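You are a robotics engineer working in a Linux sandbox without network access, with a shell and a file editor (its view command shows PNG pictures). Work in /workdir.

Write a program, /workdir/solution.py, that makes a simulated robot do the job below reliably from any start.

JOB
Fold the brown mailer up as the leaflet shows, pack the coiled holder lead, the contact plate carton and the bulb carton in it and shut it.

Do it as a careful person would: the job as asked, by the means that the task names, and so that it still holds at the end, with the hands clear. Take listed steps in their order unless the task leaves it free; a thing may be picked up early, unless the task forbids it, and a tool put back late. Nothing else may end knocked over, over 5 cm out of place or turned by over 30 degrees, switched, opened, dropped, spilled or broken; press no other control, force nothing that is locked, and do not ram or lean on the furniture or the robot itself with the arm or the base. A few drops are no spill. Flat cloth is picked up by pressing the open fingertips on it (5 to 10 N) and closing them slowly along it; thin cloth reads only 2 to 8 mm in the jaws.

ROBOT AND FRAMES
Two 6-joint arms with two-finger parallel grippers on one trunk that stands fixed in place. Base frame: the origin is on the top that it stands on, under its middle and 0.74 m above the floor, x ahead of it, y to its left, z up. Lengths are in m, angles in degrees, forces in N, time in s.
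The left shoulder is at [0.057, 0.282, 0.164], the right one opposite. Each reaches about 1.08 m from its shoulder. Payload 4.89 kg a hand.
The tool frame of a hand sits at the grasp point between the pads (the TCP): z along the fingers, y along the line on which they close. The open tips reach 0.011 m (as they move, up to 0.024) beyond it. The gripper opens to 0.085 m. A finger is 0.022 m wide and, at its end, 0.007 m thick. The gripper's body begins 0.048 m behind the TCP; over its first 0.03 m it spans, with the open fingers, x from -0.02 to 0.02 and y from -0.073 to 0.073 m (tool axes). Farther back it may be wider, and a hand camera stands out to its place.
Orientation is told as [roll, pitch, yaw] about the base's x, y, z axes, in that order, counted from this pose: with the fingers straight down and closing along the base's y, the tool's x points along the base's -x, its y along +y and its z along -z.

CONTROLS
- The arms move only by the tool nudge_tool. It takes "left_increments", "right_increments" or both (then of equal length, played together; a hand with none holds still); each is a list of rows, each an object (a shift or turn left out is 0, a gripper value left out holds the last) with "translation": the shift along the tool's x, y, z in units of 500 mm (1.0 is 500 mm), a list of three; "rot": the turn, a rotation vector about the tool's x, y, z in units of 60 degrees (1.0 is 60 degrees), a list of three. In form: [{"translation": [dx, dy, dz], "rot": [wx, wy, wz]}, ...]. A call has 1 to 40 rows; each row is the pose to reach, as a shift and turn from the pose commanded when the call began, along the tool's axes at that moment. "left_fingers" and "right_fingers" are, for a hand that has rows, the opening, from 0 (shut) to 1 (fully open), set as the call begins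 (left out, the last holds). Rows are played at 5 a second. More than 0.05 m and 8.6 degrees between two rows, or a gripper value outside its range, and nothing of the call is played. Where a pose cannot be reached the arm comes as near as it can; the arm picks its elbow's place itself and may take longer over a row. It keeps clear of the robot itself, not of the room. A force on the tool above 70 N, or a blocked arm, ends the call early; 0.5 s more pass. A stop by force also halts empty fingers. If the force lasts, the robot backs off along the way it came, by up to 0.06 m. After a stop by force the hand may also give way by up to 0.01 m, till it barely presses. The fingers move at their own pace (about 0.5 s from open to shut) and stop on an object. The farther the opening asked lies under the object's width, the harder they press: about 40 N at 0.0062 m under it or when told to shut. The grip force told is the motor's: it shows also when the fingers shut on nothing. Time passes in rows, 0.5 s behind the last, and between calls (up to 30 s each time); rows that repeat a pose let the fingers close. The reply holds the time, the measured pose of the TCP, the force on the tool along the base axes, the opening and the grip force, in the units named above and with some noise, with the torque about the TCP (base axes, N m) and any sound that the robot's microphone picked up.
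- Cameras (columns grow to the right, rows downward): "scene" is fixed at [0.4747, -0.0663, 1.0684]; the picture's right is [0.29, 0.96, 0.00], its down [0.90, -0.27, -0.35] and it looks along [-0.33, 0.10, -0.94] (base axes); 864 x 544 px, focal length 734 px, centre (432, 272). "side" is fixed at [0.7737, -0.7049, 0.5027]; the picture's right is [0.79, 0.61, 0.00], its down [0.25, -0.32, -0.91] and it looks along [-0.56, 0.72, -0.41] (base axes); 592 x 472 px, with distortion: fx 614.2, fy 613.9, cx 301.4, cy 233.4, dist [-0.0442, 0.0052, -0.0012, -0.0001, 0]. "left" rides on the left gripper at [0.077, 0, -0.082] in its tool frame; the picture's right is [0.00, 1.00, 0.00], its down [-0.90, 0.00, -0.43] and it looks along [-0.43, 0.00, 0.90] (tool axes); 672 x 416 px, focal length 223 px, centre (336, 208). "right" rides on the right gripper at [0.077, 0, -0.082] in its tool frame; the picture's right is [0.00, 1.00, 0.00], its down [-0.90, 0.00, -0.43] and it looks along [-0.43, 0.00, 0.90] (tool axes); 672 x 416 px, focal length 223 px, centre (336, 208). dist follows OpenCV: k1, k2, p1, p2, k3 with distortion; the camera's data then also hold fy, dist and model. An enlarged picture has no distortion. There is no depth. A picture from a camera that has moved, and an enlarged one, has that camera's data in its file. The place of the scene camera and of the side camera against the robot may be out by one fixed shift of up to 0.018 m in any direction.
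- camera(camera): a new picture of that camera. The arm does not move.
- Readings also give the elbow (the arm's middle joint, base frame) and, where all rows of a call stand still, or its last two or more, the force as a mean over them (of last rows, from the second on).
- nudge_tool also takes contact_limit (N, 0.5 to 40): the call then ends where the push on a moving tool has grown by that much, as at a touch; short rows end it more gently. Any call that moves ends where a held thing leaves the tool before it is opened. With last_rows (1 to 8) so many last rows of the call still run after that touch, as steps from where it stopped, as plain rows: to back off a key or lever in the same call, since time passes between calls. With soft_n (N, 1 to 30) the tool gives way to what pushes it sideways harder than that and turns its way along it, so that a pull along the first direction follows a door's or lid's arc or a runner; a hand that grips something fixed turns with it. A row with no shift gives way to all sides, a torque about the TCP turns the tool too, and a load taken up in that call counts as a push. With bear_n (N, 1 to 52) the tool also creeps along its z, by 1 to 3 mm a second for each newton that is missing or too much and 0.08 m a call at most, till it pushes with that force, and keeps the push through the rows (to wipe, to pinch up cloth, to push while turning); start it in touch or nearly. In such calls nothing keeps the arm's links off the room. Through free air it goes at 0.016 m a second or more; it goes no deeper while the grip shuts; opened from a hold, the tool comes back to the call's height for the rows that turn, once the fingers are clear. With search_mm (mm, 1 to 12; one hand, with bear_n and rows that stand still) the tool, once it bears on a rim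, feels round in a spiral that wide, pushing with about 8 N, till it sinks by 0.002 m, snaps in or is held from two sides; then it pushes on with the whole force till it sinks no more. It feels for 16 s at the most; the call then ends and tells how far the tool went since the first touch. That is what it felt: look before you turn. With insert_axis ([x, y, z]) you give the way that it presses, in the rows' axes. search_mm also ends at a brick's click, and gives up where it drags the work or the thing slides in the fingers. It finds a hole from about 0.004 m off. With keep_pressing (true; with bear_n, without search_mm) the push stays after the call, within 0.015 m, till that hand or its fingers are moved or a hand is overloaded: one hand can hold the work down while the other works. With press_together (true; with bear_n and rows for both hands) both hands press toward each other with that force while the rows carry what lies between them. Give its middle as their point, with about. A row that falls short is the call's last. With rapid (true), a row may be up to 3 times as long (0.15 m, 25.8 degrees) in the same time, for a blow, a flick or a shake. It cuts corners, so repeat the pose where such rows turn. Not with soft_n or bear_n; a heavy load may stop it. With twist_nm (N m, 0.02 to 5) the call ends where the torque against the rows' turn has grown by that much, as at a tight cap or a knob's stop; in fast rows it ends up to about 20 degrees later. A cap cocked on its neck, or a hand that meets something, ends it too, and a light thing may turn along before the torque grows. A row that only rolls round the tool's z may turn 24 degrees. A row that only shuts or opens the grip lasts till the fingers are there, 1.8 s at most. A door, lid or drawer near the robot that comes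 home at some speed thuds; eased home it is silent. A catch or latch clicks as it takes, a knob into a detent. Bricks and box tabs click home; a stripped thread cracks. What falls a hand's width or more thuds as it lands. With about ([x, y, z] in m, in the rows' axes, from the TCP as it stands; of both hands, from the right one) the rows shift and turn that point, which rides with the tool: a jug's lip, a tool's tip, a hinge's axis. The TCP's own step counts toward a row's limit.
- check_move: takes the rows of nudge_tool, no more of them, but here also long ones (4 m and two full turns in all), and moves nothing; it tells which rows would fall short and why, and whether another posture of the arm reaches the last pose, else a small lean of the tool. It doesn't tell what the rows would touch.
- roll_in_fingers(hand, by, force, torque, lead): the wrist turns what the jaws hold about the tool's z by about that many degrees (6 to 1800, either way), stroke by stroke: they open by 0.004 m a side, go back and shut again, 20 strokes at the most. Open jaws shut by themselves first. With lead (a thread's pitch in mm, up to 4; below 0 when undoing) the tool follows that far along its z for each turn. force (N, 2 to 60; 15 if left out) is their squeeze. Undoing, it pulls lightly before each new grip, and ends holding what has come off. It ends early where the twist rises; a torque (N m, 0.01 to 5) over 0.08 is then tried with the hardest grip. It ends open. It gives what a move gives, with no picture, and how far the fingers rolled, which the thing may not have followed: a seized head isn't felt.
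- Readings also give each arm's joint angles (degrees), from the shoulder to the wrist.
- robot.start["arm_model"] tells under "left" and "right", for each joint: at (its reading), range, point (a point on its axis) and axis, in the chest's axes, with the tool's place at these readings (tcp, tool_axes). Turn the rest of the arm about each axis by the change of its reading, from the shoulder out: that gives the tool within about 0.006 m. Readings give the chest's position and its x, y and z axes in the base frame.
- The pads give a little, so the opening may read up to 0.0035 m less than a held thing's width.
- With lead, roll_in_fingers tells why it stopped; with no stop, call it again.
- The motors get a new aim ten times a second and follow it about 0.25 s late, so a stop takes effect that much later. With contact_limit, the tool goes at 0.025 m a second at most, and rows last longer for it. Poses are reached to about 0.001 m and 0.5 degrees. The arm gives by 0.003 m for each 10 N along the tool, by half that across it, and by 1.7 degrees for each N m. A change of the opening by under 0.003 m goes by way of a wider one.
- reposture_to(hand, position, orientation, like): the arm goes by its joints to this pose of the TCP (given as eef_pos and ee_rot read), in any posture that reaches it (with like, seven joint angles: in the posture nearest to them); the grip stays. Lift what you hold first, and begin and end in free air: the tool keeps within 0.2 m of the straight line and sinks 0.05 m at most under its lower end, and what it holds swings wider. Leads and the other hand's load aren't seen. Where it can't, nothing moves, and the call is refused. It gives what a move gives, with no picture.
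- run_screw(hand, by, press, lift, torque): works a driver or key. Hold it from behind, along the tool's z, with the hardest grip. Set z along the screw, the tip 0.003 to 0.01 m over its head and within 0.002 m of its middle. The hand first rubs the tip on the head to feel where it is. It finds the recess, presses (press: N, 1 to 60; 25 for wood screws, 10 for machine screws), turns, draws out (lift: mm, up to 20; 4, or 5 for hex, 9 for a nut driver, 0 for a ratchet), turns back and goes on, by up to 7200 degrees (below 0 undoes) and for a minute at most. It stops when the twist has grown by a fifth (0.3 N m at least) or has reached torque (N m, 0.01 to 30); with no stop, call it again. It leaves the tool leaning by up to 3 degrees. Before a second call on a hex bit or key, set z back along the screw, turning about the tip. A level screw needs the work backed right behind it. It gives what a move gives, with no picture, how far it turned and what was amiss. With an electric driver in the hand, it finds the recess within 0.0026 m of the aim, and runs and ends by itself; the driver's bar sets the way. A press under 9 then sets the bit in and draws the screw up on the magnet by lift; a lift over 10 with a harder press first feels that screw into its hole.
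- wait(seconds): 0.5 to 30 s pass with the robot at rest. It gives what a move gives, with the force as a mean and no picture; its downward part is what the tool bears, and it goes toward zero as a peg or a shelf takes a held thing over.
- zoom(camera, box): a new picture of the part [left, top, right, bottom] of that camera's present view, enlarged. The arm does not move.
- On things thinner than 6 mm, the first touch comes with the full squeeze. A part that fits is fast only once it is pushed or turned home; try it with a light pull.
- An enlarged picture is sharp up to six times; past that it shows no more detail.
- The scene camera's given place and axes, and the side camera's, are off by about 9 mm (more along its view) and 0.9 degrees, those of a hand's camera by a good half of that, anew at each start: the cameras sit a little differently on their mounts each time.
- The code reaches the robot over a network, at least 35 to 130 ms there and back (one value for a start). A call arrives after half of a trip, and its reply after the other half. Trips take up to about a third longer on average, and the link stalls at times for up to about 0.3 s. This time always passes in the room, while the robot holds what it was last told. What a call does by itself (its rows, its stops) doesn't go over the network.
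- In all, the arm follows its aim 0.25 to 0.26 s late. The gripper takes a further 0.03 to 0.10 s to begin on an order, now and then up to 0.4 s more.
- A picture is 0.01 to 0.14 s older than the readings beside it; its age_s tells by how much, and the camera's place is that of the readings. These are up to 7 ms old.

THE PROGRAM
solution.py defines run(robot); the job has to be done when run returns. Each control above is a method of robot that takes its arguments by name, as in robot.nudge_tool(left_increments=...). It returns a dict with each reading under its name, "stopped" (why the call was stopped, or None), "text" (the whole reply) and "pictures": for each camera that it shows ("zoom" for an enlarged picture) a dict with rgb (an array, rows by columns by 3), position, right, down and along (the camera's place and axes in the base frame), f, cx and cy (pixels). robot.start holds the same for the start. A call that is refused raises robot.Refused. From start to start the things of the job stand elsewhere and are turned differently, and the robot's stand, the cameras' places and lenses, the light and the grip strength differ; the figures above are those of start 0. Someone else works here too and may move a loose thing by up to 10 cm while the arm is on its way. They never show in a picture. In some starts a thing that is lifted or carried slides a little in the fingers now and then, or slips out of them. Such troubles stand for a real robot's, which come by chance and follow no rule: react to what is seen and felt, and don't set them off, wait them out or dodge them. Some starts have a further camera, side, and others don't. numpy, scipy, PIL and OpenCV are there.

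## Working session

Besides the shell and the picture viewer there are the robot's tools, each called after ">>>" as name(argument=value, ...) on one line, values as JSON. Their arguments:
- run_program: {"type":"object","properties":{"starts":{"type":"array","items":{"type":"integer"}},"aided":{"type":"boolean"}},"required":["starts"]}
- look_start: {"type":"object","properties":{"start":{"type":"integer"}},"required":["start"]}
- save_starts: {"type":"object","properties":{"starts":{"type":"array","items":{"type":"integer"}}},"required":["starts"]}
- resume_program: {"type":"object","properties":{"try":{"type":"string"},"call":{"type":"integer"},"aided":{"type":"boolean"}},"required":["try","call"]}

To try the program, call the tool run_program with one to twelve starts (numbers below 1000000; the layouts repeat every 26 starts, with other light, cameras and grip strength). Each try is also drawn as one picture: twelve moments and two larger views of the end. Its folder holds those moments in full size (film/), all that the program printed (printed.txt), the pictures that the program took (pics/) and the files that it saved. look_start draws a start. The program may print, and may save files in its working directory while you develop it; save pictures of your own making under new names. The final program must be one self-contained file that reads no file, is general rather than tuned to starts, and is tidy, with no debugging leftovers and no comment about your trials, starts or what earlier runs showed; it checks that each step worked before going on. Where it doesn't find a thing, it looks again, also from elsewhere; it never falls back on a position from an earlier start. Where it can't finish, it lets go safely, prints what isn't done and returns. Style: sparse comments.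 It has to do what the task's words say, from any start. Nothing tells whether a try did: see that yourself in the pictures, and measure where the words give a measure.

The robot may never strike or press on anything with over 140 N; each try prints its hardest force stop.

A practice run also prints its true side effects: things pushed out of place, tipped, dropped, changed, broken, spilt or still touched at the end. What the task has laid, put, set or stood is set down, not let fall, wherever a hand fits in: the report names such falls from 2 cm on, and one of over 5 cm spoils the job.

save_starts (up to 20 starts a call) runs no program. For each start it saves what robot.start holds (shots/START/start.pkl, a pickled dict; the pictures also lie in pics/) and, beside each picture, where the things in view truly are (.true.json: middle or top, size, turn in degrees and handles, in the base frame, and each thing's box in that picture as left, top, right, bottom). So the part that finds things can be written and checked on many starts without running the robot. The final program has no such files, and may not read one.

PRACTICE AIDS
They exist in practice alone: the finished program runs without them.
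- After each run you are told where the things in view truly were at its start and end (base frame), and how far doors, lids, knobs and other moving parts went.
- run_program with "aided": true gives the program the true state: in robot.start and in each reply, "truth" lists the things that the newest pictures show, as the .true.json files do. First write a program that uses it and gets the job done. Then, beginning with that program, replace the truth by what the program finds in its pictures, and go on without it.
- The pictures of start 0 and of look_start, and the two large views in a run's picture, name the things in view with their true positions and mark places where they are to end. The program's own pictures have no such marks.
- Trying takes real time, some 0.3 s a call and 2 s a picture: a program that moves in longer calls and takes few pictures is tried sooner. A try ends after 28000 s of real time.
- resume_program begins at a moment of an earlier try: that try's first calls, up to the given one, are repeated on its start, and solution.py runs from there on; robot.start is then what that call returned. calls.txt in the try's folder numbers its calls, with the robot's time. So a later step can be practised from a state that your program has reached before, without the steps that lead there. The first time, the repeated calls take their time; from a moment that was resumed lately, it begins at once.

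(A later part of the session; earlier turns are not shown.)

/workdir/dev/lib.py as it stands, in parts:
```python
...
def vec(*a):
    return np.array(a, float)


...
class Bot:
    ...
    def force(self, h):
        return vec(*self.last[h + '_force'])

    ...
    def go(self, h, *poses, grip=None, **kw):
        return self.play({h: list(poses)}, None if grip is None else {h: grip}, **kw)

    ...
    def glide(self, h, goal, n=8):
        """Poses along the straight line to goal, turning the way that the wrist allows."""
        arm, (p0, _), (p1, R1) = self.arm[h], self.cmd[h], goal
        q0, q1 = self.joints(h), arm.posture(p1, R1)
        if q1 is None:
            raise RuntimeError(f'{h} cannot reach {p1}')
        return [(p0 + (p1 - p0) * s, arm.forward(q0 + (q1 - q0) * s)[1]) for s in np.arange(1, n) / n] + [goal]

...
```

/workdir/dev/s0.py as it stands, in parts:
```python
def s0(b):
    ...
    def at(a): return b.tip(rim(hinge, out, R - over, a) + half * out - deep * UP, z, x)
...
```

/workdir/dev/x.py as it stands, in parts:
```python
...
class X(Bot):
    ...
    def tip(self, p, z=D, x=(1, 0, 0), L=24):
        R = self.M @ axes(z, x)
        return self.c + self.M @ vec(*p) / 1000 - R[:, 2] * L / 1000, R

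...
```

```bash
cd /workdir; ls dev runs; cat dev/lib.py
```

```text
dev:
e1.py
geo.py
lib.py
mk.sh
model.py
mont.py
ortho.py
s0.py
x.py

runs:
003_start0
004_start0
005_start0
006_start8
007_start8
008_start8
009_start8
010_start8
011_start8
012_start4
013_start4
014_start4
015_start8
016_start8
import math
import numpy as np
import cv2
from scipy.spatial.transform import Rotation as Rot

R0 = np.diag([-1.0, 1.0, -1.0])
UP = np.array([0.0, 0.0, 1.0])
HANDS = ('left', 'right')
MODEL = {'left': {'at': [1.22, 16.04, 0.0, 80.02, 96.05, 90.0, 1.22], 'range': [[-170.0, 170.0], [-95.0, 112.0], [0.0, 0.0], [2.0, 164.0], [-66.0, 273.0], [-170.0, 170.0], [-175.0, 175.0]], 'point': [[0.06, 0.42, 0.0], [0.0571, 0.282, 0.0], [0.0571, 0.282, 0.0], [0.1772, 0.4105, 0.4085], [0.5669, 0.4022, 0.3672], [0.5642, 0.2752, 0.3672], [0.6642, 0.2731, 0.2672]], 'axis': [[0.0, 0.0, -1.0], [0.0213, 0.9998, 0.0], [0.0, 0.0, 0.0], [0.0213, 0.9998, 0.0], [-0.0213, -0.9998, 0.0], [0.9998, -0.0213, 0.0], [0.0, 0.0001, 1.0]], 'slides': [False, False, False, False, False, False, False], 'tcp': [0.6642, 0.2731, 0.1251], 'tool_axes': [[-1.0, 0.0, 0.0], [0.0, 1.0, -0.0001], [0.0, -0.0001, -1.0]]}, 'right': {'at': [8.87, -0.27, 0.0, 98.79, 98.52, 90.0, 8.87], 'range': [[-170.0, 170.0], [-95.0, 112.0], [0.0, 0.0], [2.0, 164.0], [-66.0, 273.0], [-170.0, 170.0], [-175.0, 175.0]], 'point': [[0.06, -0.42, 0.0], [0.0387, -0.2837, 0.0], [0.0387, -0.2837, 0.0], [0.057, -0.4134, 0.425], [0.44, -0.3536, 0.3669], [0.4204, -0.2281, 0.3669], [0.5192, -0.2127, 0.2669]], 'axis': [[0.0, 0.0, 1.0], [-0.1542, 0.988, 0.0], [0.0, 0.0, 0.0], [-0.1542, 0.988, 0.0], [0.1542, -0.988, 0.0], [-0.988, -0.1542, 0.0001], [-0.0001, 0.0, -1.0]], 'slides': [False, False, False, False, False, False, False], 'tcp': [0.5192, -0.2127, 0.1249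], 'tool_axes': [[-1.0, 0.0, 0.0001], [0.0, 1.0, 0.0], [-0.0001, 0.0, -1.0]]}}


def vec(*a):
    return np.array(a, float)


def sd(a):
    return math.sin(math.radians(a))


def cd(a):
    return math.cos(math.radians(a))


def unit(v):
    v = np.asarray(v, float)
    return v / np.linalg.norm(v)


def turn(axis, deg):
    return Rot.from_rotvec(unit(axis) * math.radians(deg)).as_matrix()


def axes(z, x):
    z = unit(z)
    x = unit(np.asarray(x, float) - z * np.dot(x, z))
    return np.column_stack([x, np.cross(z, x), z])


def rpy(R):
    return [float(a) for a in Rot.from_matrix(R @ R0).as_euler('xyz', degrees=True)]


class Arm:
    """Kinematics of one arm, from the model that the robot gives."""
    USED = [0, 1, 3, 4, 5, 6]

    def __init__(self, model, chest):
        self.at = np.array(model['at'])[self.USED]
        self.lo, self.hi = np.array(model['range'])[self.USED].T
        self.point = np.array(model['point'])[self.USED] + chest
        self.axis = np.array([unit(model['axis'][i]) for i in self.USED])
        self.tcp = np.array(model['tcp']) + chest
        self.tool = Rot.from_matrix(np.array(model['tool_axes']).T).as_matrix()

    def forward(self, q):
        R, t = np.eye(3), np.zeros(3)
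        points, dirs = [], []
        for p, a, d in zip(self.point, self.axis, np.radians(q - self.at)):
            points.append(R @ p + t)
            dirs.append(R @ a)
            S = cv2.Rodrigues(a * d)[0]
            R, t = R @ S, t + R @ (p - S @ p)
        return R @ self.tcp + t, R @ self.tool, np.array(points), np.array(dirs)

    def solve(self, p, R, q):
        q = np.array(q, float)
        for _ in range(60):
            t, S, points, dirs = self.forward(q)
            e = np.concatenate([p - t, 0.3 * cv2.Rodrigues(R @ S.T)[0].ravel()])
            if np.linalg.norm(e) < 1e-4:
                return q
            J = np.vstack([np.cross(dirs, t - points).T, 0.3 * dirs.T])
            d = np.degrees(J.T @ np.linalg.solve(J @ J.T + 1e-5 * np.eye(6), e))
            q += d / max(1, np.abs(d).max() / 20)
        return None

    def posture(self, p, R):
        """Elbow-up joint angles for a pose, or None where it is out of reach."""
        seed = vec(45, 0, 110, 110, 90, 0)
        S = self.forward(seed)[1]
        spin = (Rot.from_matrix(S.T @ R).as_quat()[2:] * 1.0)
        seed[5] = math.degrees(2 * math.atan2(*spin)) * np.dot(self.forward(seed)[3][5], S[:, 2])
        q = self.solve(p, R, seed)
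        if q is None:
            return None
        q[5] = (q[5] + 180) % 360 - 180
        return q if np.all(q > self.lo + 1) and np.all(q < self.hi - 1) else None


class Bot:
    def __init__(self, robot):
        self.robot = robot
        self.last = robot.start
        self.arm = {h: Arm(MODEL[h], vec(0, 0, 0.164)) for h in HANDS}
        self.cmd = {h: self.pose(h) for h in HANDS}
        self.n = 0

    def pose(self, h):
        r = self.last
        return vec(*r[h + '_eef_pos']), Rot.from_euler('xyz', r[h + '_ee_rot'], degrees=True).as_matrix() @ R0

    def force(self, h):
        return vec(*self.last[h + '_force'])

    def call(self, name, **kw):
        r = getattr(self.robot, name)(**kw)
        self.n += 1
        if 'left_eef_pos' in r:
            self.last = r
        return r

    def sync(self, h):
        self.cmd[h] = self.pose(h)

    def rows(self, h, poses):
        p0, Q = self.cmd[h]
        return [{'translation': [float(a) for a in Q.T @ (p - p0) / 0.5],
                 'rot': [float(a) for a in Rot.from_matrix(Q.T @ R).as_rotvec(degrees=True) / 60]} for p, R in poses]

    def play(self, paths, fingers=None, step=0.04, ang=8.0, **kw):
        hs = list(paths)
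        n = max(len(paths[h]) for h in hs)
        way = {h: [self.cmd[h]] + list(paths[h]) + [paths[h][-1]] * (n - len(paths[h])) for h in hs}
        fine = {h: [] for h in hs}
        for i in range(n):
            k = 1
            for h in hs:
                (p, R), (q, S) = way[h][i], way[h][i + 1]
                k = max(k, math.ceil(np.linalg.norm(q - p) / step), math.ceil(math.degrees(Rot.from_matrix(R.T @ S).magnitude()) / ang))
            for h in hs:
                (p, R), (q, S) = way[h][i], way[h][i + 1]
                w = Rot.from_matrix(R.T @ S).as_rotvec()
                fine[h] += [(p + (q - p) * j / k, R @ Rot.from_rotvec(w * j / k).as_matrix()) for j in range(1, k + 1)]
        total = len(fine[hs[0]])
        i = 0
        while i < total:
            j = min(total, i + 40)
            for h in hs:
                for k in range(i + 1, j):
                    if Rot.from_matrix(self.cmd[h][1].T @ fine[h][k][1]).magnitude() > 2.6:
                        j = k
                        break
            args = dict(kw)
            for h in hs:
                args[h + '_increments'] = self.rows(h, fine[h][i:j])
                if fingers and h in fingers and i == 0:
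                    args[h + '_fingers'] = float(np.clip(fingers[h] / 0.085, 0, 1))
            r = self.call('nudge_tool', **args)
            for h in hs:
                self.cmd[h] = fine[h][j - 1]
            if r['stopped']:
                for h in hs:
                    self.sync(h)
                break
            i = j
        return r

    def go(self, h, *poses, grip=None, **kw):
        return self.play({h: list(poses)}, None if grip is None else {h: grip}, **kw)

    def joints(self, h):
        return np.array(self.last[h + '_joint angles'])[Arm.USED]

    def glide(self, h, goal, n=8):
        """Poses along the straight line to goal, turning the way that the wrist allows."""
        arm, (p0, _), (p1, R1) = self.arm[h], self.cmd[h], goal
        q0, q1 = self.joints(h), arm.posture(p1, R1)
        if q1 is None:
            raise RuntimeError(f'{h} cannot reach {p1}')
        return [(p0 + (p1 - p0) * s, arm.forward(q0 + (q1 - q0) * s)[1]) for s in np.arange(1, n) / n] + [goal]

    def grip(self, h, w, n=2):
        return self.go(h, *[self.cmd[h]] * n, grip=w)

    def jump(self, h, p, R, like=None):
        kw = {} if like is None else {'like': [float(a) for a in like]}
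        r = self.call('reposture_to', hand=h, position=[float(a) for a in p], orientation=rpy(R), **kw)
        self.cmd[h] = (np.array(p, float), R)
        return r

    def look(self, cam):
        return self.call('camera', camera=cam)['pictures'][cam]

    def zoom(self, cam, box):
        return self.call('zoom', camera=cam, box=[int(a) for a in box])['pictures']['zoom']
```

```bash
cd /workdir; cat dev/model.py dev/x.py dev/s0.py dev/e1.py dev/mk.sh dev/mont.py
```

```text
# The blank, in mm: X runs toward the front wall, Y along it, Z up from the table.
# Each panel: parent, a point on its crease, the crease's axis, outline.
def _both(half):
    return half + [(x, -y) for x, y in half[::-1]]


def _arc(cx, cy, r, a0, a1, n):
    return [(cx + r * cd(a), cy + r * sd(a)) for a in np.linspace(a0, a1, n)]


def _panels():
    P = {'base': (None, None, None, _both([(51.3, 82.9), (-51.3, 82.9)])),
         'front': ('base', (51.3, 0), (0, -1, 0), _both(_arc(106, 0, 11, 165, 90, 4) + [(106, 80), (51.3, 80)])),
         'back': ('base', (-51.3, 0), (0, 1, 0), _both([(-51.3, 80), (-106.4, 80)])),
         'lid': ('back', (-106.4, 0), (0, 1, 0), _both([(-106.4, 72.3), (-207, 72.3)])),
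         'tuck': ('lid', (-207, 0), (0, 1, 0), _both([(-207, 67.7)] + _arc(-234.5, 45.7, 22, 90, 180, 6)))}
    ear = [(54.5, 80), (104, 80), (103, 102), (88, 127), (58, 127), (54.5, 123.5)]
    wing = [(-109.5, 72.3), (-111.5, 81), (-117.5, 93), (-127, 104), (-139, 112.5), (-153, 118.5), (-184.5, 118.5), (-201, 72.3)]
    for s, n in ((1, '+'), (-1, '-')):
        for name, parent, y, outline in (
                ('front ear', 'front', 80, ear), ('back ear', 'back', 80, [(-x, y) for x, y in ear]), ('wing', 'lid', 72.3, wing),
                ('outer', 'base', 82.9, [(52.8, 82.9), (52.8, 138.1), (-52.8, 138.1), (-52.8, 82.9)]),
                ('top', 'outer' + n, 138.1, [(48.8, 138.1), (48.5, 145.3), (-48.5, 145.3), (-48.8, 138.1)]),
                ('inner', 'top' + n, 145.3, [(48.5, 145.3), (45.7, 197.7), (-45.7, 197.7), (-48.5, 145.3)])):
            P[name + n] = (parent, (0, s * y), (s, 0, 0), [(a, s * b) for a, b in outline])
    return P


PANELS = _panels()
HALF = 1.5


def fold(angles):
    """Each panel's (rotation, shift) for the given crease angles."""
    out = {}
    for name, (parent, at, axis, _) in PANELS.items():
        if parent is None:
            out[name] = np.eye(3), np.zeros(3)
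            continue
        R, t = out[parent]
        S, p = turn(axis, angles.get(name, 0)), vec(*at, HALF)
        out[name] = R @ S, t + R @ (p - S @ p)
    return out


np.set_printoptions(suppress=True)
D = -UP
SHORT = {'front wall': 'F', 'back wall': 'B', 'left front ear': 'lfe', 'right front ear': 'rfe', 'left back ear': 'lbe', 'right back ear': 'rbe',
         'left outer wall': 'lo', 'right outer wall': 'ro', 'left wall top': 'lt', 'right wall top': 'rt', 'left inner wall': 'li', 'right inner wall': 'ri',
         'left lid wing': 'lw', 'right lid wing': 'rw'}




class X(Bot):
    def __init__(self, robot):
        super().__init__(robot)
        self.T = {}
        self.state('start', take='truth' not in robot.start or robot.start['time_s'] > 0)
        self.frame()

    def state(self, tag='', cam='scene', take=True, box=None):
        r = (self.call('zoom', camera=cam, box=box) if box else self.call('camera', camera=cam)) if take else self.last
        now = {t['name']: t for t in r.get('truth', [])}
        self.T.update(now); self.now = now
        m = now.get('brown mailer', {})
        print(f'[{self.n}]', tag, m.get('centre'), m.get('yaw'), m.get('tilt'), ' '.join(f"{SHORT.get(k[13:], k[13:])}={t['now']:.0f}" for k, t in now.items() if 'now' in t))

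    def frame(self, c=None, yaw=None):
        m = self.T['brown mailer']
        self.c = vec(*(c or m['centre'][:2]), 0)
        self.M = turn(UP, (yaw or m['yaw']) - 90)

    def locate(self, tag='loc'):
        self.state(tag)
        known = {'brown mailer': (0, 0), 'brown mailer front wall': (51.3, 0), 'brown mailer back wall': (-51.3, 0), 'brown mailer left outer wall': (0, -82.9), 'brown mailer right outer wall': (0, 82.9)}
        for side, s in (('left', -1), ('right', 1)):
            if abs(self.now.get(f'brown mailer {side} outer wall', {}).get('now', 9)) < 2:
                known[f'brown mailer {side} wall top'] = (0, s * 138.1); known[f'brown mailer {side} inner wall'] = (0, s * 145.3)
        A = np.array([complex(*v) for k, v in known.items() if k in self.now]) / 1000
        B = np.array([complex(*self.now[k].get('pivot', self.now[k]['centre'])[:2]) for k in known if k in self.now])
        r = np.sum((B - B.mean()) * np.conj(A - A.mean())); r /= abs(r)
        c = B.mean() - r * A.mean()
        self.frame([c.real, c.imag], 90 + math.degrees(np.angle(r)))
        print('    at', round(c.real, 4), round(c.imag, 4), round(math.degrees(np.angle(r)), 2))

    def press(self, h, p, z, x, w, force=20, L=None):
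        L = reach(w) if L is None else L
        p = vec(*p)
        self.go(h, *[self.tip(p - 2 * UP, z, x, L)] * 3)
        d = 2
        for i in range(5):
            f = self.force(h)[2]
            if f > force * .8: break
            d += min(4, (force - f) / 4.0)
            self.go(h, *[self.tip(p - d * UP, z, x, L)] * 3)
        print('    press', h, round(d, 1), self.force(h), self.at(h, L))

    def tip(self, p, z=D, x=(1, 0, 0), L=24):
        R = self.M @ axes(z, x)
        return self.c + self.M @ vec(*p) / 1000 - R[:, 2] * L / 1000, R

    def at(self, h, L=24):
        p, R = self.pose(h)
        return np.round(self.M.T @ (p + R[:, 2] * L / 1000 - self.c) * 1000, 1)

    def say(self, tag, hs=HANDS):
        print(f'[{self.n}]', tag, (self.last['stopped'] or '').replace('the force on the tool changed by as much as was asked','touch').split(';')[0], *[f"{h[0]} {self.at(h)} F{np.round(self.M.T @ self.force(h), 1)} o{self.last[h + '_opening'] * 1000:.1f}" for h in hs],
              *[l for l in self.last['text'].split('\n') if 'sound' in l or 'heard' in l or 'short' in l])


def lean(dx=0, dy=0):
    """tool z for a hand whose body leans toward +X by dx and +Y by dy degrees"""
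    return -unit([math.tan(math.radians(dx)), math.tan(math.radians(dy)), 1])


def reach(w):
    return float(np.interp(w, [0, 10, 30, 50, 70, 85], [24, 24, 23, 20.5, 16, 11]))


def rim(hinge, out, r, a, off=1.5):
    """point on a flap's outer face"""
    out = vec(*out)
    return vec(*hinge, 1.5) + r * (cd(a) * out + sd(a) * UP) - off * (cd(a) * UP - sd(a) * out)


def s0(b):
    b.locate()
    x = (1, 0, 0)
    b.play({'left': b.glide('left', b.tip((60, 60, 120), D, x)) + [b.tip((0, 0, 8), D, x, reach(85))],
            'right': b.glide('right', (vec(.3, -.25, .2), axes(D, (0, -1, 0))))}, {'left': .085, 'right': 0})
    b.go('left', *[b.tip((0, 0, 3), D, x, 11)] * 5, bear_n=12); b.say('bear'); b.sync('left')
    p, R = b.cmd['left']
    b.frame([.27, 0.0001], 90)
    q, R = b.tip((0, 0, 3), D, x, 11)
    q[2] = p[2]
    b.go('left', (q, R), step=.01, ang=3, bear_n=12)
    b.say('slid'); b.sync('left')
    b.go('left', b.tip((0, 0, 25), D, x))
    b.locate()


def lift(b, h, hinge, out, R, z, x, angles, half=11, deep=-0.7, want=6, over=0, log=True):
    out = vec(*out)
    def at(a): return b.tip(rim(hinge, out, R - over, a) + half * out - deep * UP, z, x)
    def radial(a): return float(b.M.T @ b.force(h) @ (cd(a) * out + sd(a) * UP))
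    a = angles[0]
    for i in range(8):
        b.go(h, *[at(a)] * 3)
        f = radial(a)
        if log: b.say(f'seek {over:.1f} {f:.1f}', [h])
        if f > want * .75: break
        over += 1.5 if f < 2 else (want - f) / 2.5
    for a in angles[1:]:
        b.go(h, *[at(a)] * 3)
        f = radial(a)
        if log: b.say(f'{a} over {over:.1f} f {f:.1f}', [h])
        over += float(np.clip((want - f) / 3, -1.5, 1.5))
    return over


def run(robot):
    b = X(robot)
    s0(b)
    zl, x = lean(60, 0), (1, 0, 0)
    zr = D
    b.go('left', b.tip((15, 0, 60), lean(30, 0), x), b.tip((15, 0, 25), zl, x, 11))
    b.press('left', (15, 0, 3 + 11 * sd(60)), zl, x, 85)
    b.go('right', *b.glide('right', b.tip((-215, -85, 100), zr, x)), b.tip((-216, -85, 8), zr, x), b.tip((-216, -85, 1), zr, x))
    b.locate()
    lift(b, 'right', (-51.3, -85), (-1, 0, 0), 147.5, zr, x, [0, 1, 3, 6, 9, 12, 16, 20, 24, 28, 32, 36, 40])
    b.state()
    b.go('right', b.tip((-215, -85, 100), zr, x)); b.state('free')
#!/bin/bash
# usage: mk.sh parts...  -> solution.py
cd /workdir/dev; cat "$@" > ../solution.py; python3 -m py_compile ../solution.py && echo built
import cv2,numpy as np,glob,sys,os
# mont.py run pattern cols width [first last]
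run=sorted(glob.glob('/workdir/runs/*'))[-1] if sys.argv[1]=='-' else sorted(glob.glob('/workdir/runs/%s*'%sys.argv[1]))[0]
f=[]
for pat in sys.argv[2].split(','):
    f+=glob.glob(run+'/'+(pat if '/' in pat else 'pics/*'+pat+'*')+'.png')
f=[x for x in sorted(f) if not os.path.basename(x).startswith('000')]
cols=int(sys.argv[3]); w=int(sys.argv[4])
if len(sys.argv)>5: f=f[int(sys.argv[5]):int(sys.argv[6]) if len(sys.argv)>6 else None]
im=[]
for x in f:
    i=cv2.imread(x); i=cv2.resize(i,(w,int(i.shape[0]*w/i.shape[1])),interpolation=cv2.INTER_AREA)
    cv2.putText(i,os.path.basename(x)[:-4],(4,16),0,.55,(0,255,255),2); im.append(i)
h=max(i.shape[0] for i in im)
im=[np.vstack([i,np.zeros((h-i.shape[0],w,3),'u1')]) for i in im]
while len(im)%cols: im.append(im[0]*0)
cv2.imwrite('/tmp/a.png',np.vstack([np.hstack(im[r:r+cols]) for r in range(0,len(im),cols)]))
print(run,len(f))
```

```bash
cd /workdir; cat dev/geo.py
```

```text
"""offline clearance checks; hand given as (tip mm, R, opening mm)"""
exec(open('/workdir/dev/lib.py').read()); exec(open('/workdir/dev/model.py').read())
from scipy.spatial import cKDTree
np.set_printoptions(suppress=True, precision=1)
D=-UP
def lean(dx=0, dy=0): return -unit([math.tan(math.radians(dx)), math.tan(math.radians(dy)), 1])
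def boxpts(x,y,d,st=2.5):
    g=[np.linspace(a,b,max(2,int((b-a)/st)+1)) for a,b in (x,y,d)]
    P=np.stack(np.meshgrid(*g,indexing='ij'),-1)
    m=np.zeros(P.shape[:3],bool); m[[0,-1]]=1; m[:,[0,-1]]=1; m[:,:,[0,-1]]=1
    return P[m]
def reach(w): return float(np.interp(w,[0,10,30,50,70,85],[24,24,23,20.5,16,11]))
def hand(w):
    """named point sets (x,y,depth behind tip)"""
    h=w/2; k=24-reach(w); out={}
    bx=np.interp(w,[0,30,85],[58,62,65]); by=np.interp(w,[0,30,85],[90,96,103])
    def link(a,b,r,hx):
        return np.array([(x,a[0]+(b[0]-a[0])*t+r*cd(q),a[1]+(b[1]-a[1])*t+r*sd(q)) for t in np.linspace(0,1,20) for q in range(0,360,45) for x in np.linspace(-hx,hx,7)])
    for s,n in((1,'+'),(-1,'-')):
        m=vec(1,s,1)
        out['finger'+n]=np.vstack([boxpts((-11,11),(h,h+6.5),(0,38),1.5),boxpts((-8,8),(h+6.5,h+13),(6,40),1.5)])*m
        out['knuckle'+n]=np.vstack([link((h+7,45),(h+24,50),6,14),link((h+24,50),(bx,by),6,14),link((h+7,46),(13,107-k),6,19),link((bx,by),(30,102-k),6,10)])*m
    out['palm']=boxpts((-20,20),(-22,22),(72-k,100-k),4)
    out['body']=np.vstack([boxpts((-20,20),(-43,43),(95-k,120-k),4),[(38*cd(a),38*sd(a),d-k) for a in range(0,360,8) for d in range(120,230,4)]])
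    out['block']=boxpts((-56,-30),(-17,17),(103-k,150-k),4)
    out['cam']=np.vstack([boxpts((64,100),(-17,17),(104-k,141-k),4),boxpts((38,66),(-6,6),(122-k,152-k),4)])
    return out
def place(tip,R,w): return {k:np.asarray(tip,float)+(v*vec(1,1,-1))@R.T for k,v in hand(w).items()}
def polydist(P,poly):
    poly=np.array(poly,float); a=poly; b=np.roll(poly,-1,0)
    ab=b-a; t=np.clip(((P[:,None]-a)*ab).sum(-1)/(ab**2).sum(-1),0,1)
    d=np.linalg.norm(P[:,None]-a-t[...,None]*ab,axis=-1).min(1)
    c=((a[:,1]>P[:,None,1])!=(b[:,1]>P[:,None,1]))&(P[:,None,0]<ab[:,0]*(P[:,None,1]-a[:,1])/(ab[:,1]+1e-12)+a[:,0])
    return np.where(c.sum(1)%2==1,0,d)
ARM={h:Arm(MODEL[h],vec(0,0,.164)) for h in HANDS}
def check(tag,angles,c=(270,0),lim=6,**hands):
    F=fold(angles); res=[]; H={h:place(*v) for h,v in hands.items()}; arms={}
    for h,parts in H.items():
        for pn,P in parts.items():
            if P[:,2].min()<lim and (P[P[:,2]<lim,0]+c[0]).min()<350 and not pn.startswith('finger'): res.append(f'{h[0]}.{pn}/table {P[:,2].min():.0f}')
            for name,(R,t) in F.items():
                Q=(P-t)@R; z=np.abs(Q[:,2]-HALF); m=z<lim+HALF
                if m.any():
                    d=np.hypot(polydist(Q[m,:2],PANELS[name][3]),np.maximum(z[m]-HALF,0)).min()
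                    if d<lim: res.append(f'{h[0]}.{pn}/{name} {d:.0f}')
        tip,R,w=hands[h]; p=(np.asarray(tip)+vec(*c,0)-R[:,2]*reach(w))/1000
        q=ARM[h].posture(p,R)
        if q is None: res.append(f'{h[0]} UNREACHABLE')
        else:
            pts=ARM[h].forward(q)[2]; arms[h]=q
            wc=p-R[:,2]*.242; res.append(f'{h[0]}[wr {np.hypot(wc[0]-.06,abs(.42*(1 if h=="left" else -1)-wc[1]))*1000:.0f} el {q[2]:.0f} j5 {q[4]:.0f} j6 {q[5]:.0f}]')
    if len(H)==2:
        for a,P in H['left'].items():
            T=cKDTree(P)
            for b,Q in H['right'].items():
                d=T.query(Q,distance_upper_bound=12)[0].min()
                if d<12: res.append(f'l.{a}/r.{b} {d:.0f}')
        wl,wr=[np.asarray(hands[h][0])-hands[h][1][:,2]*266 for h in HANDS]
        res.append(f'wrists {np.linalg.norm(wl-wr):.0f}')
    print(tag,'; '.join(res))
```

View /workdir/start0/pics/000_scene.png

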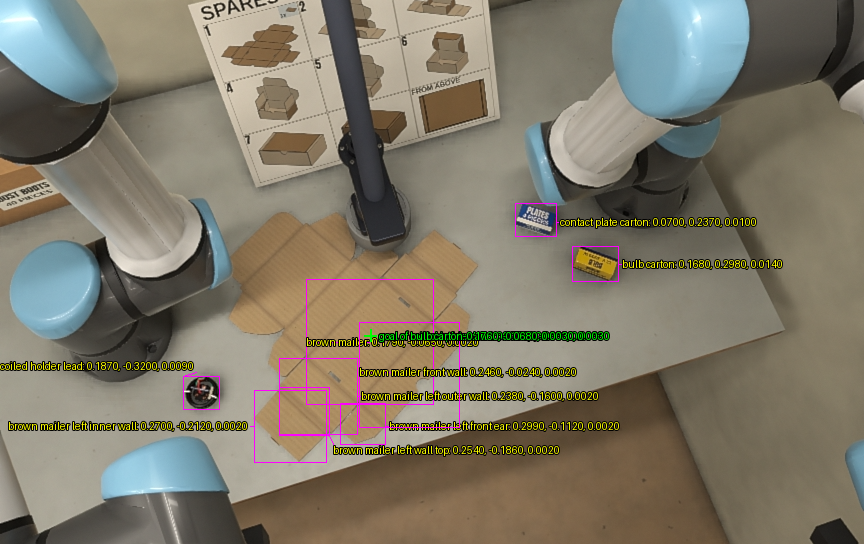

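```bash
cd /workdir; cat runs/016_start8/printed.txt | cut -c1-170; cat > dev/e1.py <<'EOF'


def run(robot):
    b = X(robot)
    s0(b)
    x = (1, 0, 0); zr = D
    b.go('right', *b.glide('right', b.tip((-215, -85, 100), zr, x)))
    for p in [(-216, -85, 8), (-216, -85, 8), (-216, -85, 4), (-216, -85, 2), (-216, -85, 2), (-216, -85, 1), (-216, -85, .5), (-216, -85, 0), (-216, -85, -.5), (-216, -85, 0), (-216, -85, .5), (-216, -85, 1), (-218, -85, 1), (-220, -85, 1), (-218, -85, 1), (-216, -85, 1), (-216, -87, 1), (-216, -85, 1), (-216, -85, 30), (-216, -85, 1)]:
        b.go('right', *[b.tip(p, zr, x)] * 3)
        print(p, b.at('right') - vec(*p), b.force('right'))
EOF
dev/mk.sh lib.py model.py x.py s0.py e1.py
```

```text
[0] start [0.217, -0.008, 0.002] 94.0 0 lfe=-0 F=0
[1] loc [0.217, -0.008, 0.002] 94.0 0 lfe=-0 F=0
    at 0.2174 -0.008 4.4
[4] bear  l [ -0.6  -0.2 -10.5] F[-0.6  0.  11.7] o85.4 r [  64.1 -247.9  176.1] F[-0.7  0.4  0.1] o0.1
[5] slid  l [ -0.5   0.5 -12.9] F[-3.9 -0.1  8.7] o87.7 r [  30.3 -250.4  176.1] F[ 0.  -0.3 -0.3] o0.1
[7] loc [0.26, -0.003, 0.002] 92.0 0 F=0 B=0 ro=0 lo=0 rfe=0 lfe=0 rbe=0 lbe=0 rt=-0 lt=-0 lid=-0
    at 0.2599 -0.003 2.36
    press left 6.3 [-3.1  1.2 21.3] [15.2  0.3 11.8]
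[13] loc [0.26, -0.003, 0.002] 92.0 0 F=0 lw=0 tuck flap=0 B=0 lid=-0 ro=0 lo=0 rfe=0 lfe=0 lbe=0 rt=-0
    at 0.2602 -0.003 2.13
[14] seek 0.0 0.6  r [-208.8  -84.1    1.8] F[-0.6 -0.5  0.4] o0.1
[15] seek 1.5 2.3  r [-208.3  -83.9    1.9] F[-2.3 -0.3  0.5] o0.1
[16] seek 3.0 2.9  r [-205.8  -83.9    2.7] F[-2.9 -0.9  5.9] o0.1
[17] seek 4.2 3.2  r [-204.5  -83.7    2.7] F[-3.2  1.1  6.1] o0.1
[18] seek 5.3 2.8  r [-203.6  -83.9    2.6] F[-2.8  0.4  5.8] o0.1
[19] seek 6.6 3.1  r [-202.9  -83.6    2.7] F[-3.1 -0.3  5.3] o0.1
[20] seek 7.8 2.7  r [-201.   -83.8    2.6] F[-2.7 -0.8  6.1] o0.1
[21] seek 9.1 4.0  r [-200.3  -83.8    2.8] F[-4.  -0.4  5.6] o0.1
[22] 1 over 9.9 f -0.0  r [-198.9  -84.1    2.8] F[0.  0.5 0.1] o0.1
[23] 3 over 11.4 f -0.4  r [-197.3  -83.8    8.3] F[0.4 0.3 0.6] o0.1
[24] 6 over 12.9 f 0.1  r [-194.9  -84.1   14.5] F[-0.1 -0.7 -0.4] o0.1
[25] 9 over 14.4 f -0.1  r [-192.9  -84.4   21.8] F[0.1 0.3 0.1] o0.1
[26] 12 over 15.9 f 0.5  r [-190.5  -84.3   28.7] F[-0.3  1.5  1. ] o0.1
[27] 16 over 17.4 f 0.9  r [-187.   -84.5   36.8] F[-0.9  0.1  0. ] o0.1
[28] 20 over 18.9 f 0.8  r [-182.9  -83.8   45.1] F[-0.9  0.1 -0.1] o0.1
[29] 24 over 20.4 f -0.6  r [-178.2  -84.1   52.8] F[ 0.4 -0.1 -0.6] o0.1
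[30] 28 over 21.9 f 0.3  r [-173.4  -84.1   59.6] F[ 0.1 -0.4  0.7] o0.1
[31] 32 over 23.4 f 1.2  r [-167.5  -84.4   66.6] F[-0.9  0.6  0.8] o0.1
[32] 36 over 24.9 f -0.0  r [-161.4  -84.1   73.1] F[-0.1  0.3 -0.2] o0.1
[33] 40 over 26.4 f 0.3  r [-155.2  -84.7   79.4] F[-0.  -0.5  0.4] o0.1
[34]  [0.26, -0.003, 0.002] 92.0 0 F=0 lw=-0 B=0 ro=0 lo=0 rfe=0 lfe=0 lbe=0 lid=-0 rt=-0 lt=-0
[36] free [0.26, -0.003, 0.002] 92.0 0 F=0 B=0 ro=0 lo=0 rfe=0 lfe=0 lw=-0 rt=-0 lt=-0 rbe=0 lbe=0
built
```

>>> run_program(starts=[8], aided=true)

```text
start 8: the program ran to its end; ended at 39 s after 28 calls; force stops 0; side effects: none; picture: runs/017_start8/film.png
truly, at the start (base frame, m): brown mailer middle [0.217, -0.008, 0.002], turned 94.0 degrees; coiled holder lead middle [0.235, -0.31, 0.009], turned 139.0 degrees; brown mailer inside top [0.213, -0.008, 0.003], turned 94.0 degrees; contact plate carton middle [0.072, 0.213, 0.01], turned 41.0 degrees; bulb carton middle [0.227, 0.257, 0.014], turned 71.0 degrees; brown mailer left front ear middle [0.302, -0.104, 0.002], turned to -0.0 degrees (shut 90.0, open 0.0); brown mailer front wall middle [0.296, -0.002, 0.002], turned to 0.0 degrees (shut 90.0, open 0.0)
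truly, at the end (base frame, m): brown mailer middle [0.26, -0.002, 0.002], turned 93.0 degrees; coiled holder lead middle [0.235, -0.31, 0.009], turned 139.0 degrees; brown mailer inside top [0.256, -0.003, 0.003], turned 93.0 degrees; contact plate carton middle [0.072, 0.213, 0.01], turned 41.0 degrees; bulb carton middle [0.227, 0.257, 0.014], turned 71.0 degrees; brown mailer left lid wing middle [0.108, -0.101, 0.002], turned to 0.1 degrees (shut 90.0, open 0.0); brown mailer front wall middle [0.339, 0.001, 0.002], turned to 0.3 degrees (shut 90.0, open 0.0); brown mailer tuck flap middle [0.03, -0.013, 0.002], turned to -0.0 degrees (shut 90.0, open 0.0); brown mailer back wall middle [0.181, -0.006, 0.002], turned to 0.0 degrees (shut 90.0, open 0.0); brown mailer lid middle [0.104, -0.009, 0.002], turned to -0.0 degrees (shut 90.0, open 0.0); brown mailer right outer wall middle [0.255, 0.109, 0.002], turned to 0.2 degrees (shut 90.0, open 0.0); brown mailer left outer wall middle [0.265, -0.113, 0.002], turned to 0.2 degrees (shut 90.0, open 0.0); brown mailer right front ear middle [0.333, 0.103, 0.002], turned to 0.4 degrees (shut 90.0, open 0.0); brown mailer left front ear middle [0.342, -0.101, 0.002], turned to 0.0 degrees (shut 90.0, open 0.0); brown mailer right back ear middle [0.178, 0.096, 0.002], turned to 0.4 degrees (shut 90.0, open 0.0); brown mailer left back ear middle [0.187, -0.108, 0.002], turned to 0.0 degrees (shut 90.0, open 0.0)
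truly, parts that move: brown mailer left front ear turns from 90 (shut) to 0 (open) degrees: -0 at the start, -0 to -0 on the way, 0 at the end; brown mailer front wall turns from 90 (shut) to 0 (open) degrees: 0 at the start, 0 to 0.3 on the way, 0.3 at the end; brown mailer right front ear turns from 90 (shut) to 0 (open) degrees: -0 at the start, -0 to 0.4 on the way, 0.4 at the end; brown mailer right outer wall turns from 90 (shut) to 0 (open) degrees: -0 at the start, -0 to 0.2 on the way, 0.2 at the end; brown mailer right wall top turns from 90 (shut) to 0 (open) degrees: -0 at the start, -0 to -0 on the way, -0 at the end; brown mailer right inner wall turns from 90 (shut) to 0 (open) degrees: -0 at the start, -0 to -0 on the way, -0 at the end; brown mailer left inner wall turns from 90 (shut) to 0 (open) degrees: -0 at the start, -0 to -0 on the way, -0 at the end; brown mailer left wall top turns from 90 (shut) to 0 (open) degrees: -0 at the start, -0 to -0 on the way, -0 at the end
[0] start [0.217, -0.008, 0.002] 94.0 0 lfe=-0 F=0
[1] loc [0.217, -0.008, 0.002] 94.0 0 lfe=-0 F=0
    at 0.2174 -0.008 4.4
[4] bear  l [ -0.6  -0.2 -10.5] F[-0.6  0.  11.7] o85.4 r [  64.1 -247.9  176.1] F[-0.7  0.4  0.1] o0.1
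[5] slid  l [ -0.9   0.2 -13.8] F[-3.4 -0.9  7.3] o87.7 r [  30.3 -250.3  176.1] F[ 0.  -0.3 -0.3] o0.1
[7] loc [0.26, -0.002, 0.002] 93.0 0 F=0 B=0 ro=0 lo=0 rfe=0 lfe=0 rbe=0 lbe=0 rt=-0 lt=-0 lid=-0
    at 0.2604 -0.0024 2.63
(-216, -85, 8) [1.4 1.  0.3] [-0.4  0.3 -0.2]
(-216, -85, 8) [1.4 1.  0.3] [-0.2  0.3 -0.5]
(-216, -85, 4) [1.3 1.1 0.9] [0.5 0.4 0.7]
(-216, -85, 2) [1.3 1.3 0.2] [0.1 0.6 0.3]
(-216, -85, 2) [1.3 1.3 0.2] [ 0.7 -0.3  0.4]
(-216, -85, 1) [1.3 1.3 0.4] [-0.2  0.1  0.1]
(-216, -85, 0.5) [1.4 0.9 0. ] [ 0.8 -0.6  0. ]
(-216, -85, 0) [1.4 0.9 0.5] [-0.3  0.2  0.1]
(-216, -85, -0.5) [1.2 1.2 0.5] [0.5 0.4 1.3]
(-216, -85, 0) [1.3 1.2 0.1] [0.3 0.2 0.3]
(-216, -85, 0.5) [ 1.3  1.2 -0.4] [ 0.9 -0.5 -0.3]
(-216, -85, 1) [ 1.6  1.3 -0.1] [-0.1  0.5 -0.1]
(-218, -85, 1) [ 1.2  1.4 -0.2] [0.4 0.  0. ]
(-220, -85, 1) [ 1.2  0.8 -0.1] [ 0.2 -0.6  0.4]
(-218, -85, 1) [ 1.   1.4 -0.3] [-0.1 -0.2  0.3]
(-216, -85, 1) [ 1.   0.8 -0.3] [-0.1  0.3 -0.6]
(-216, -87, 1) [ 0.8  0.8 -0.2] [-0.5 -0.6  0.1]
(-216, -85, 1) [ 1.1  1.  -0.5] [1.  0.3 1.1]
(-216, -85, 30) [1.  1.  0.2] [ 0.1  0.8 -0.1]
(-216, -85, 1) [ 1.2  1.4 -0.3] [ 0.5 -0.9 -0.5]
```

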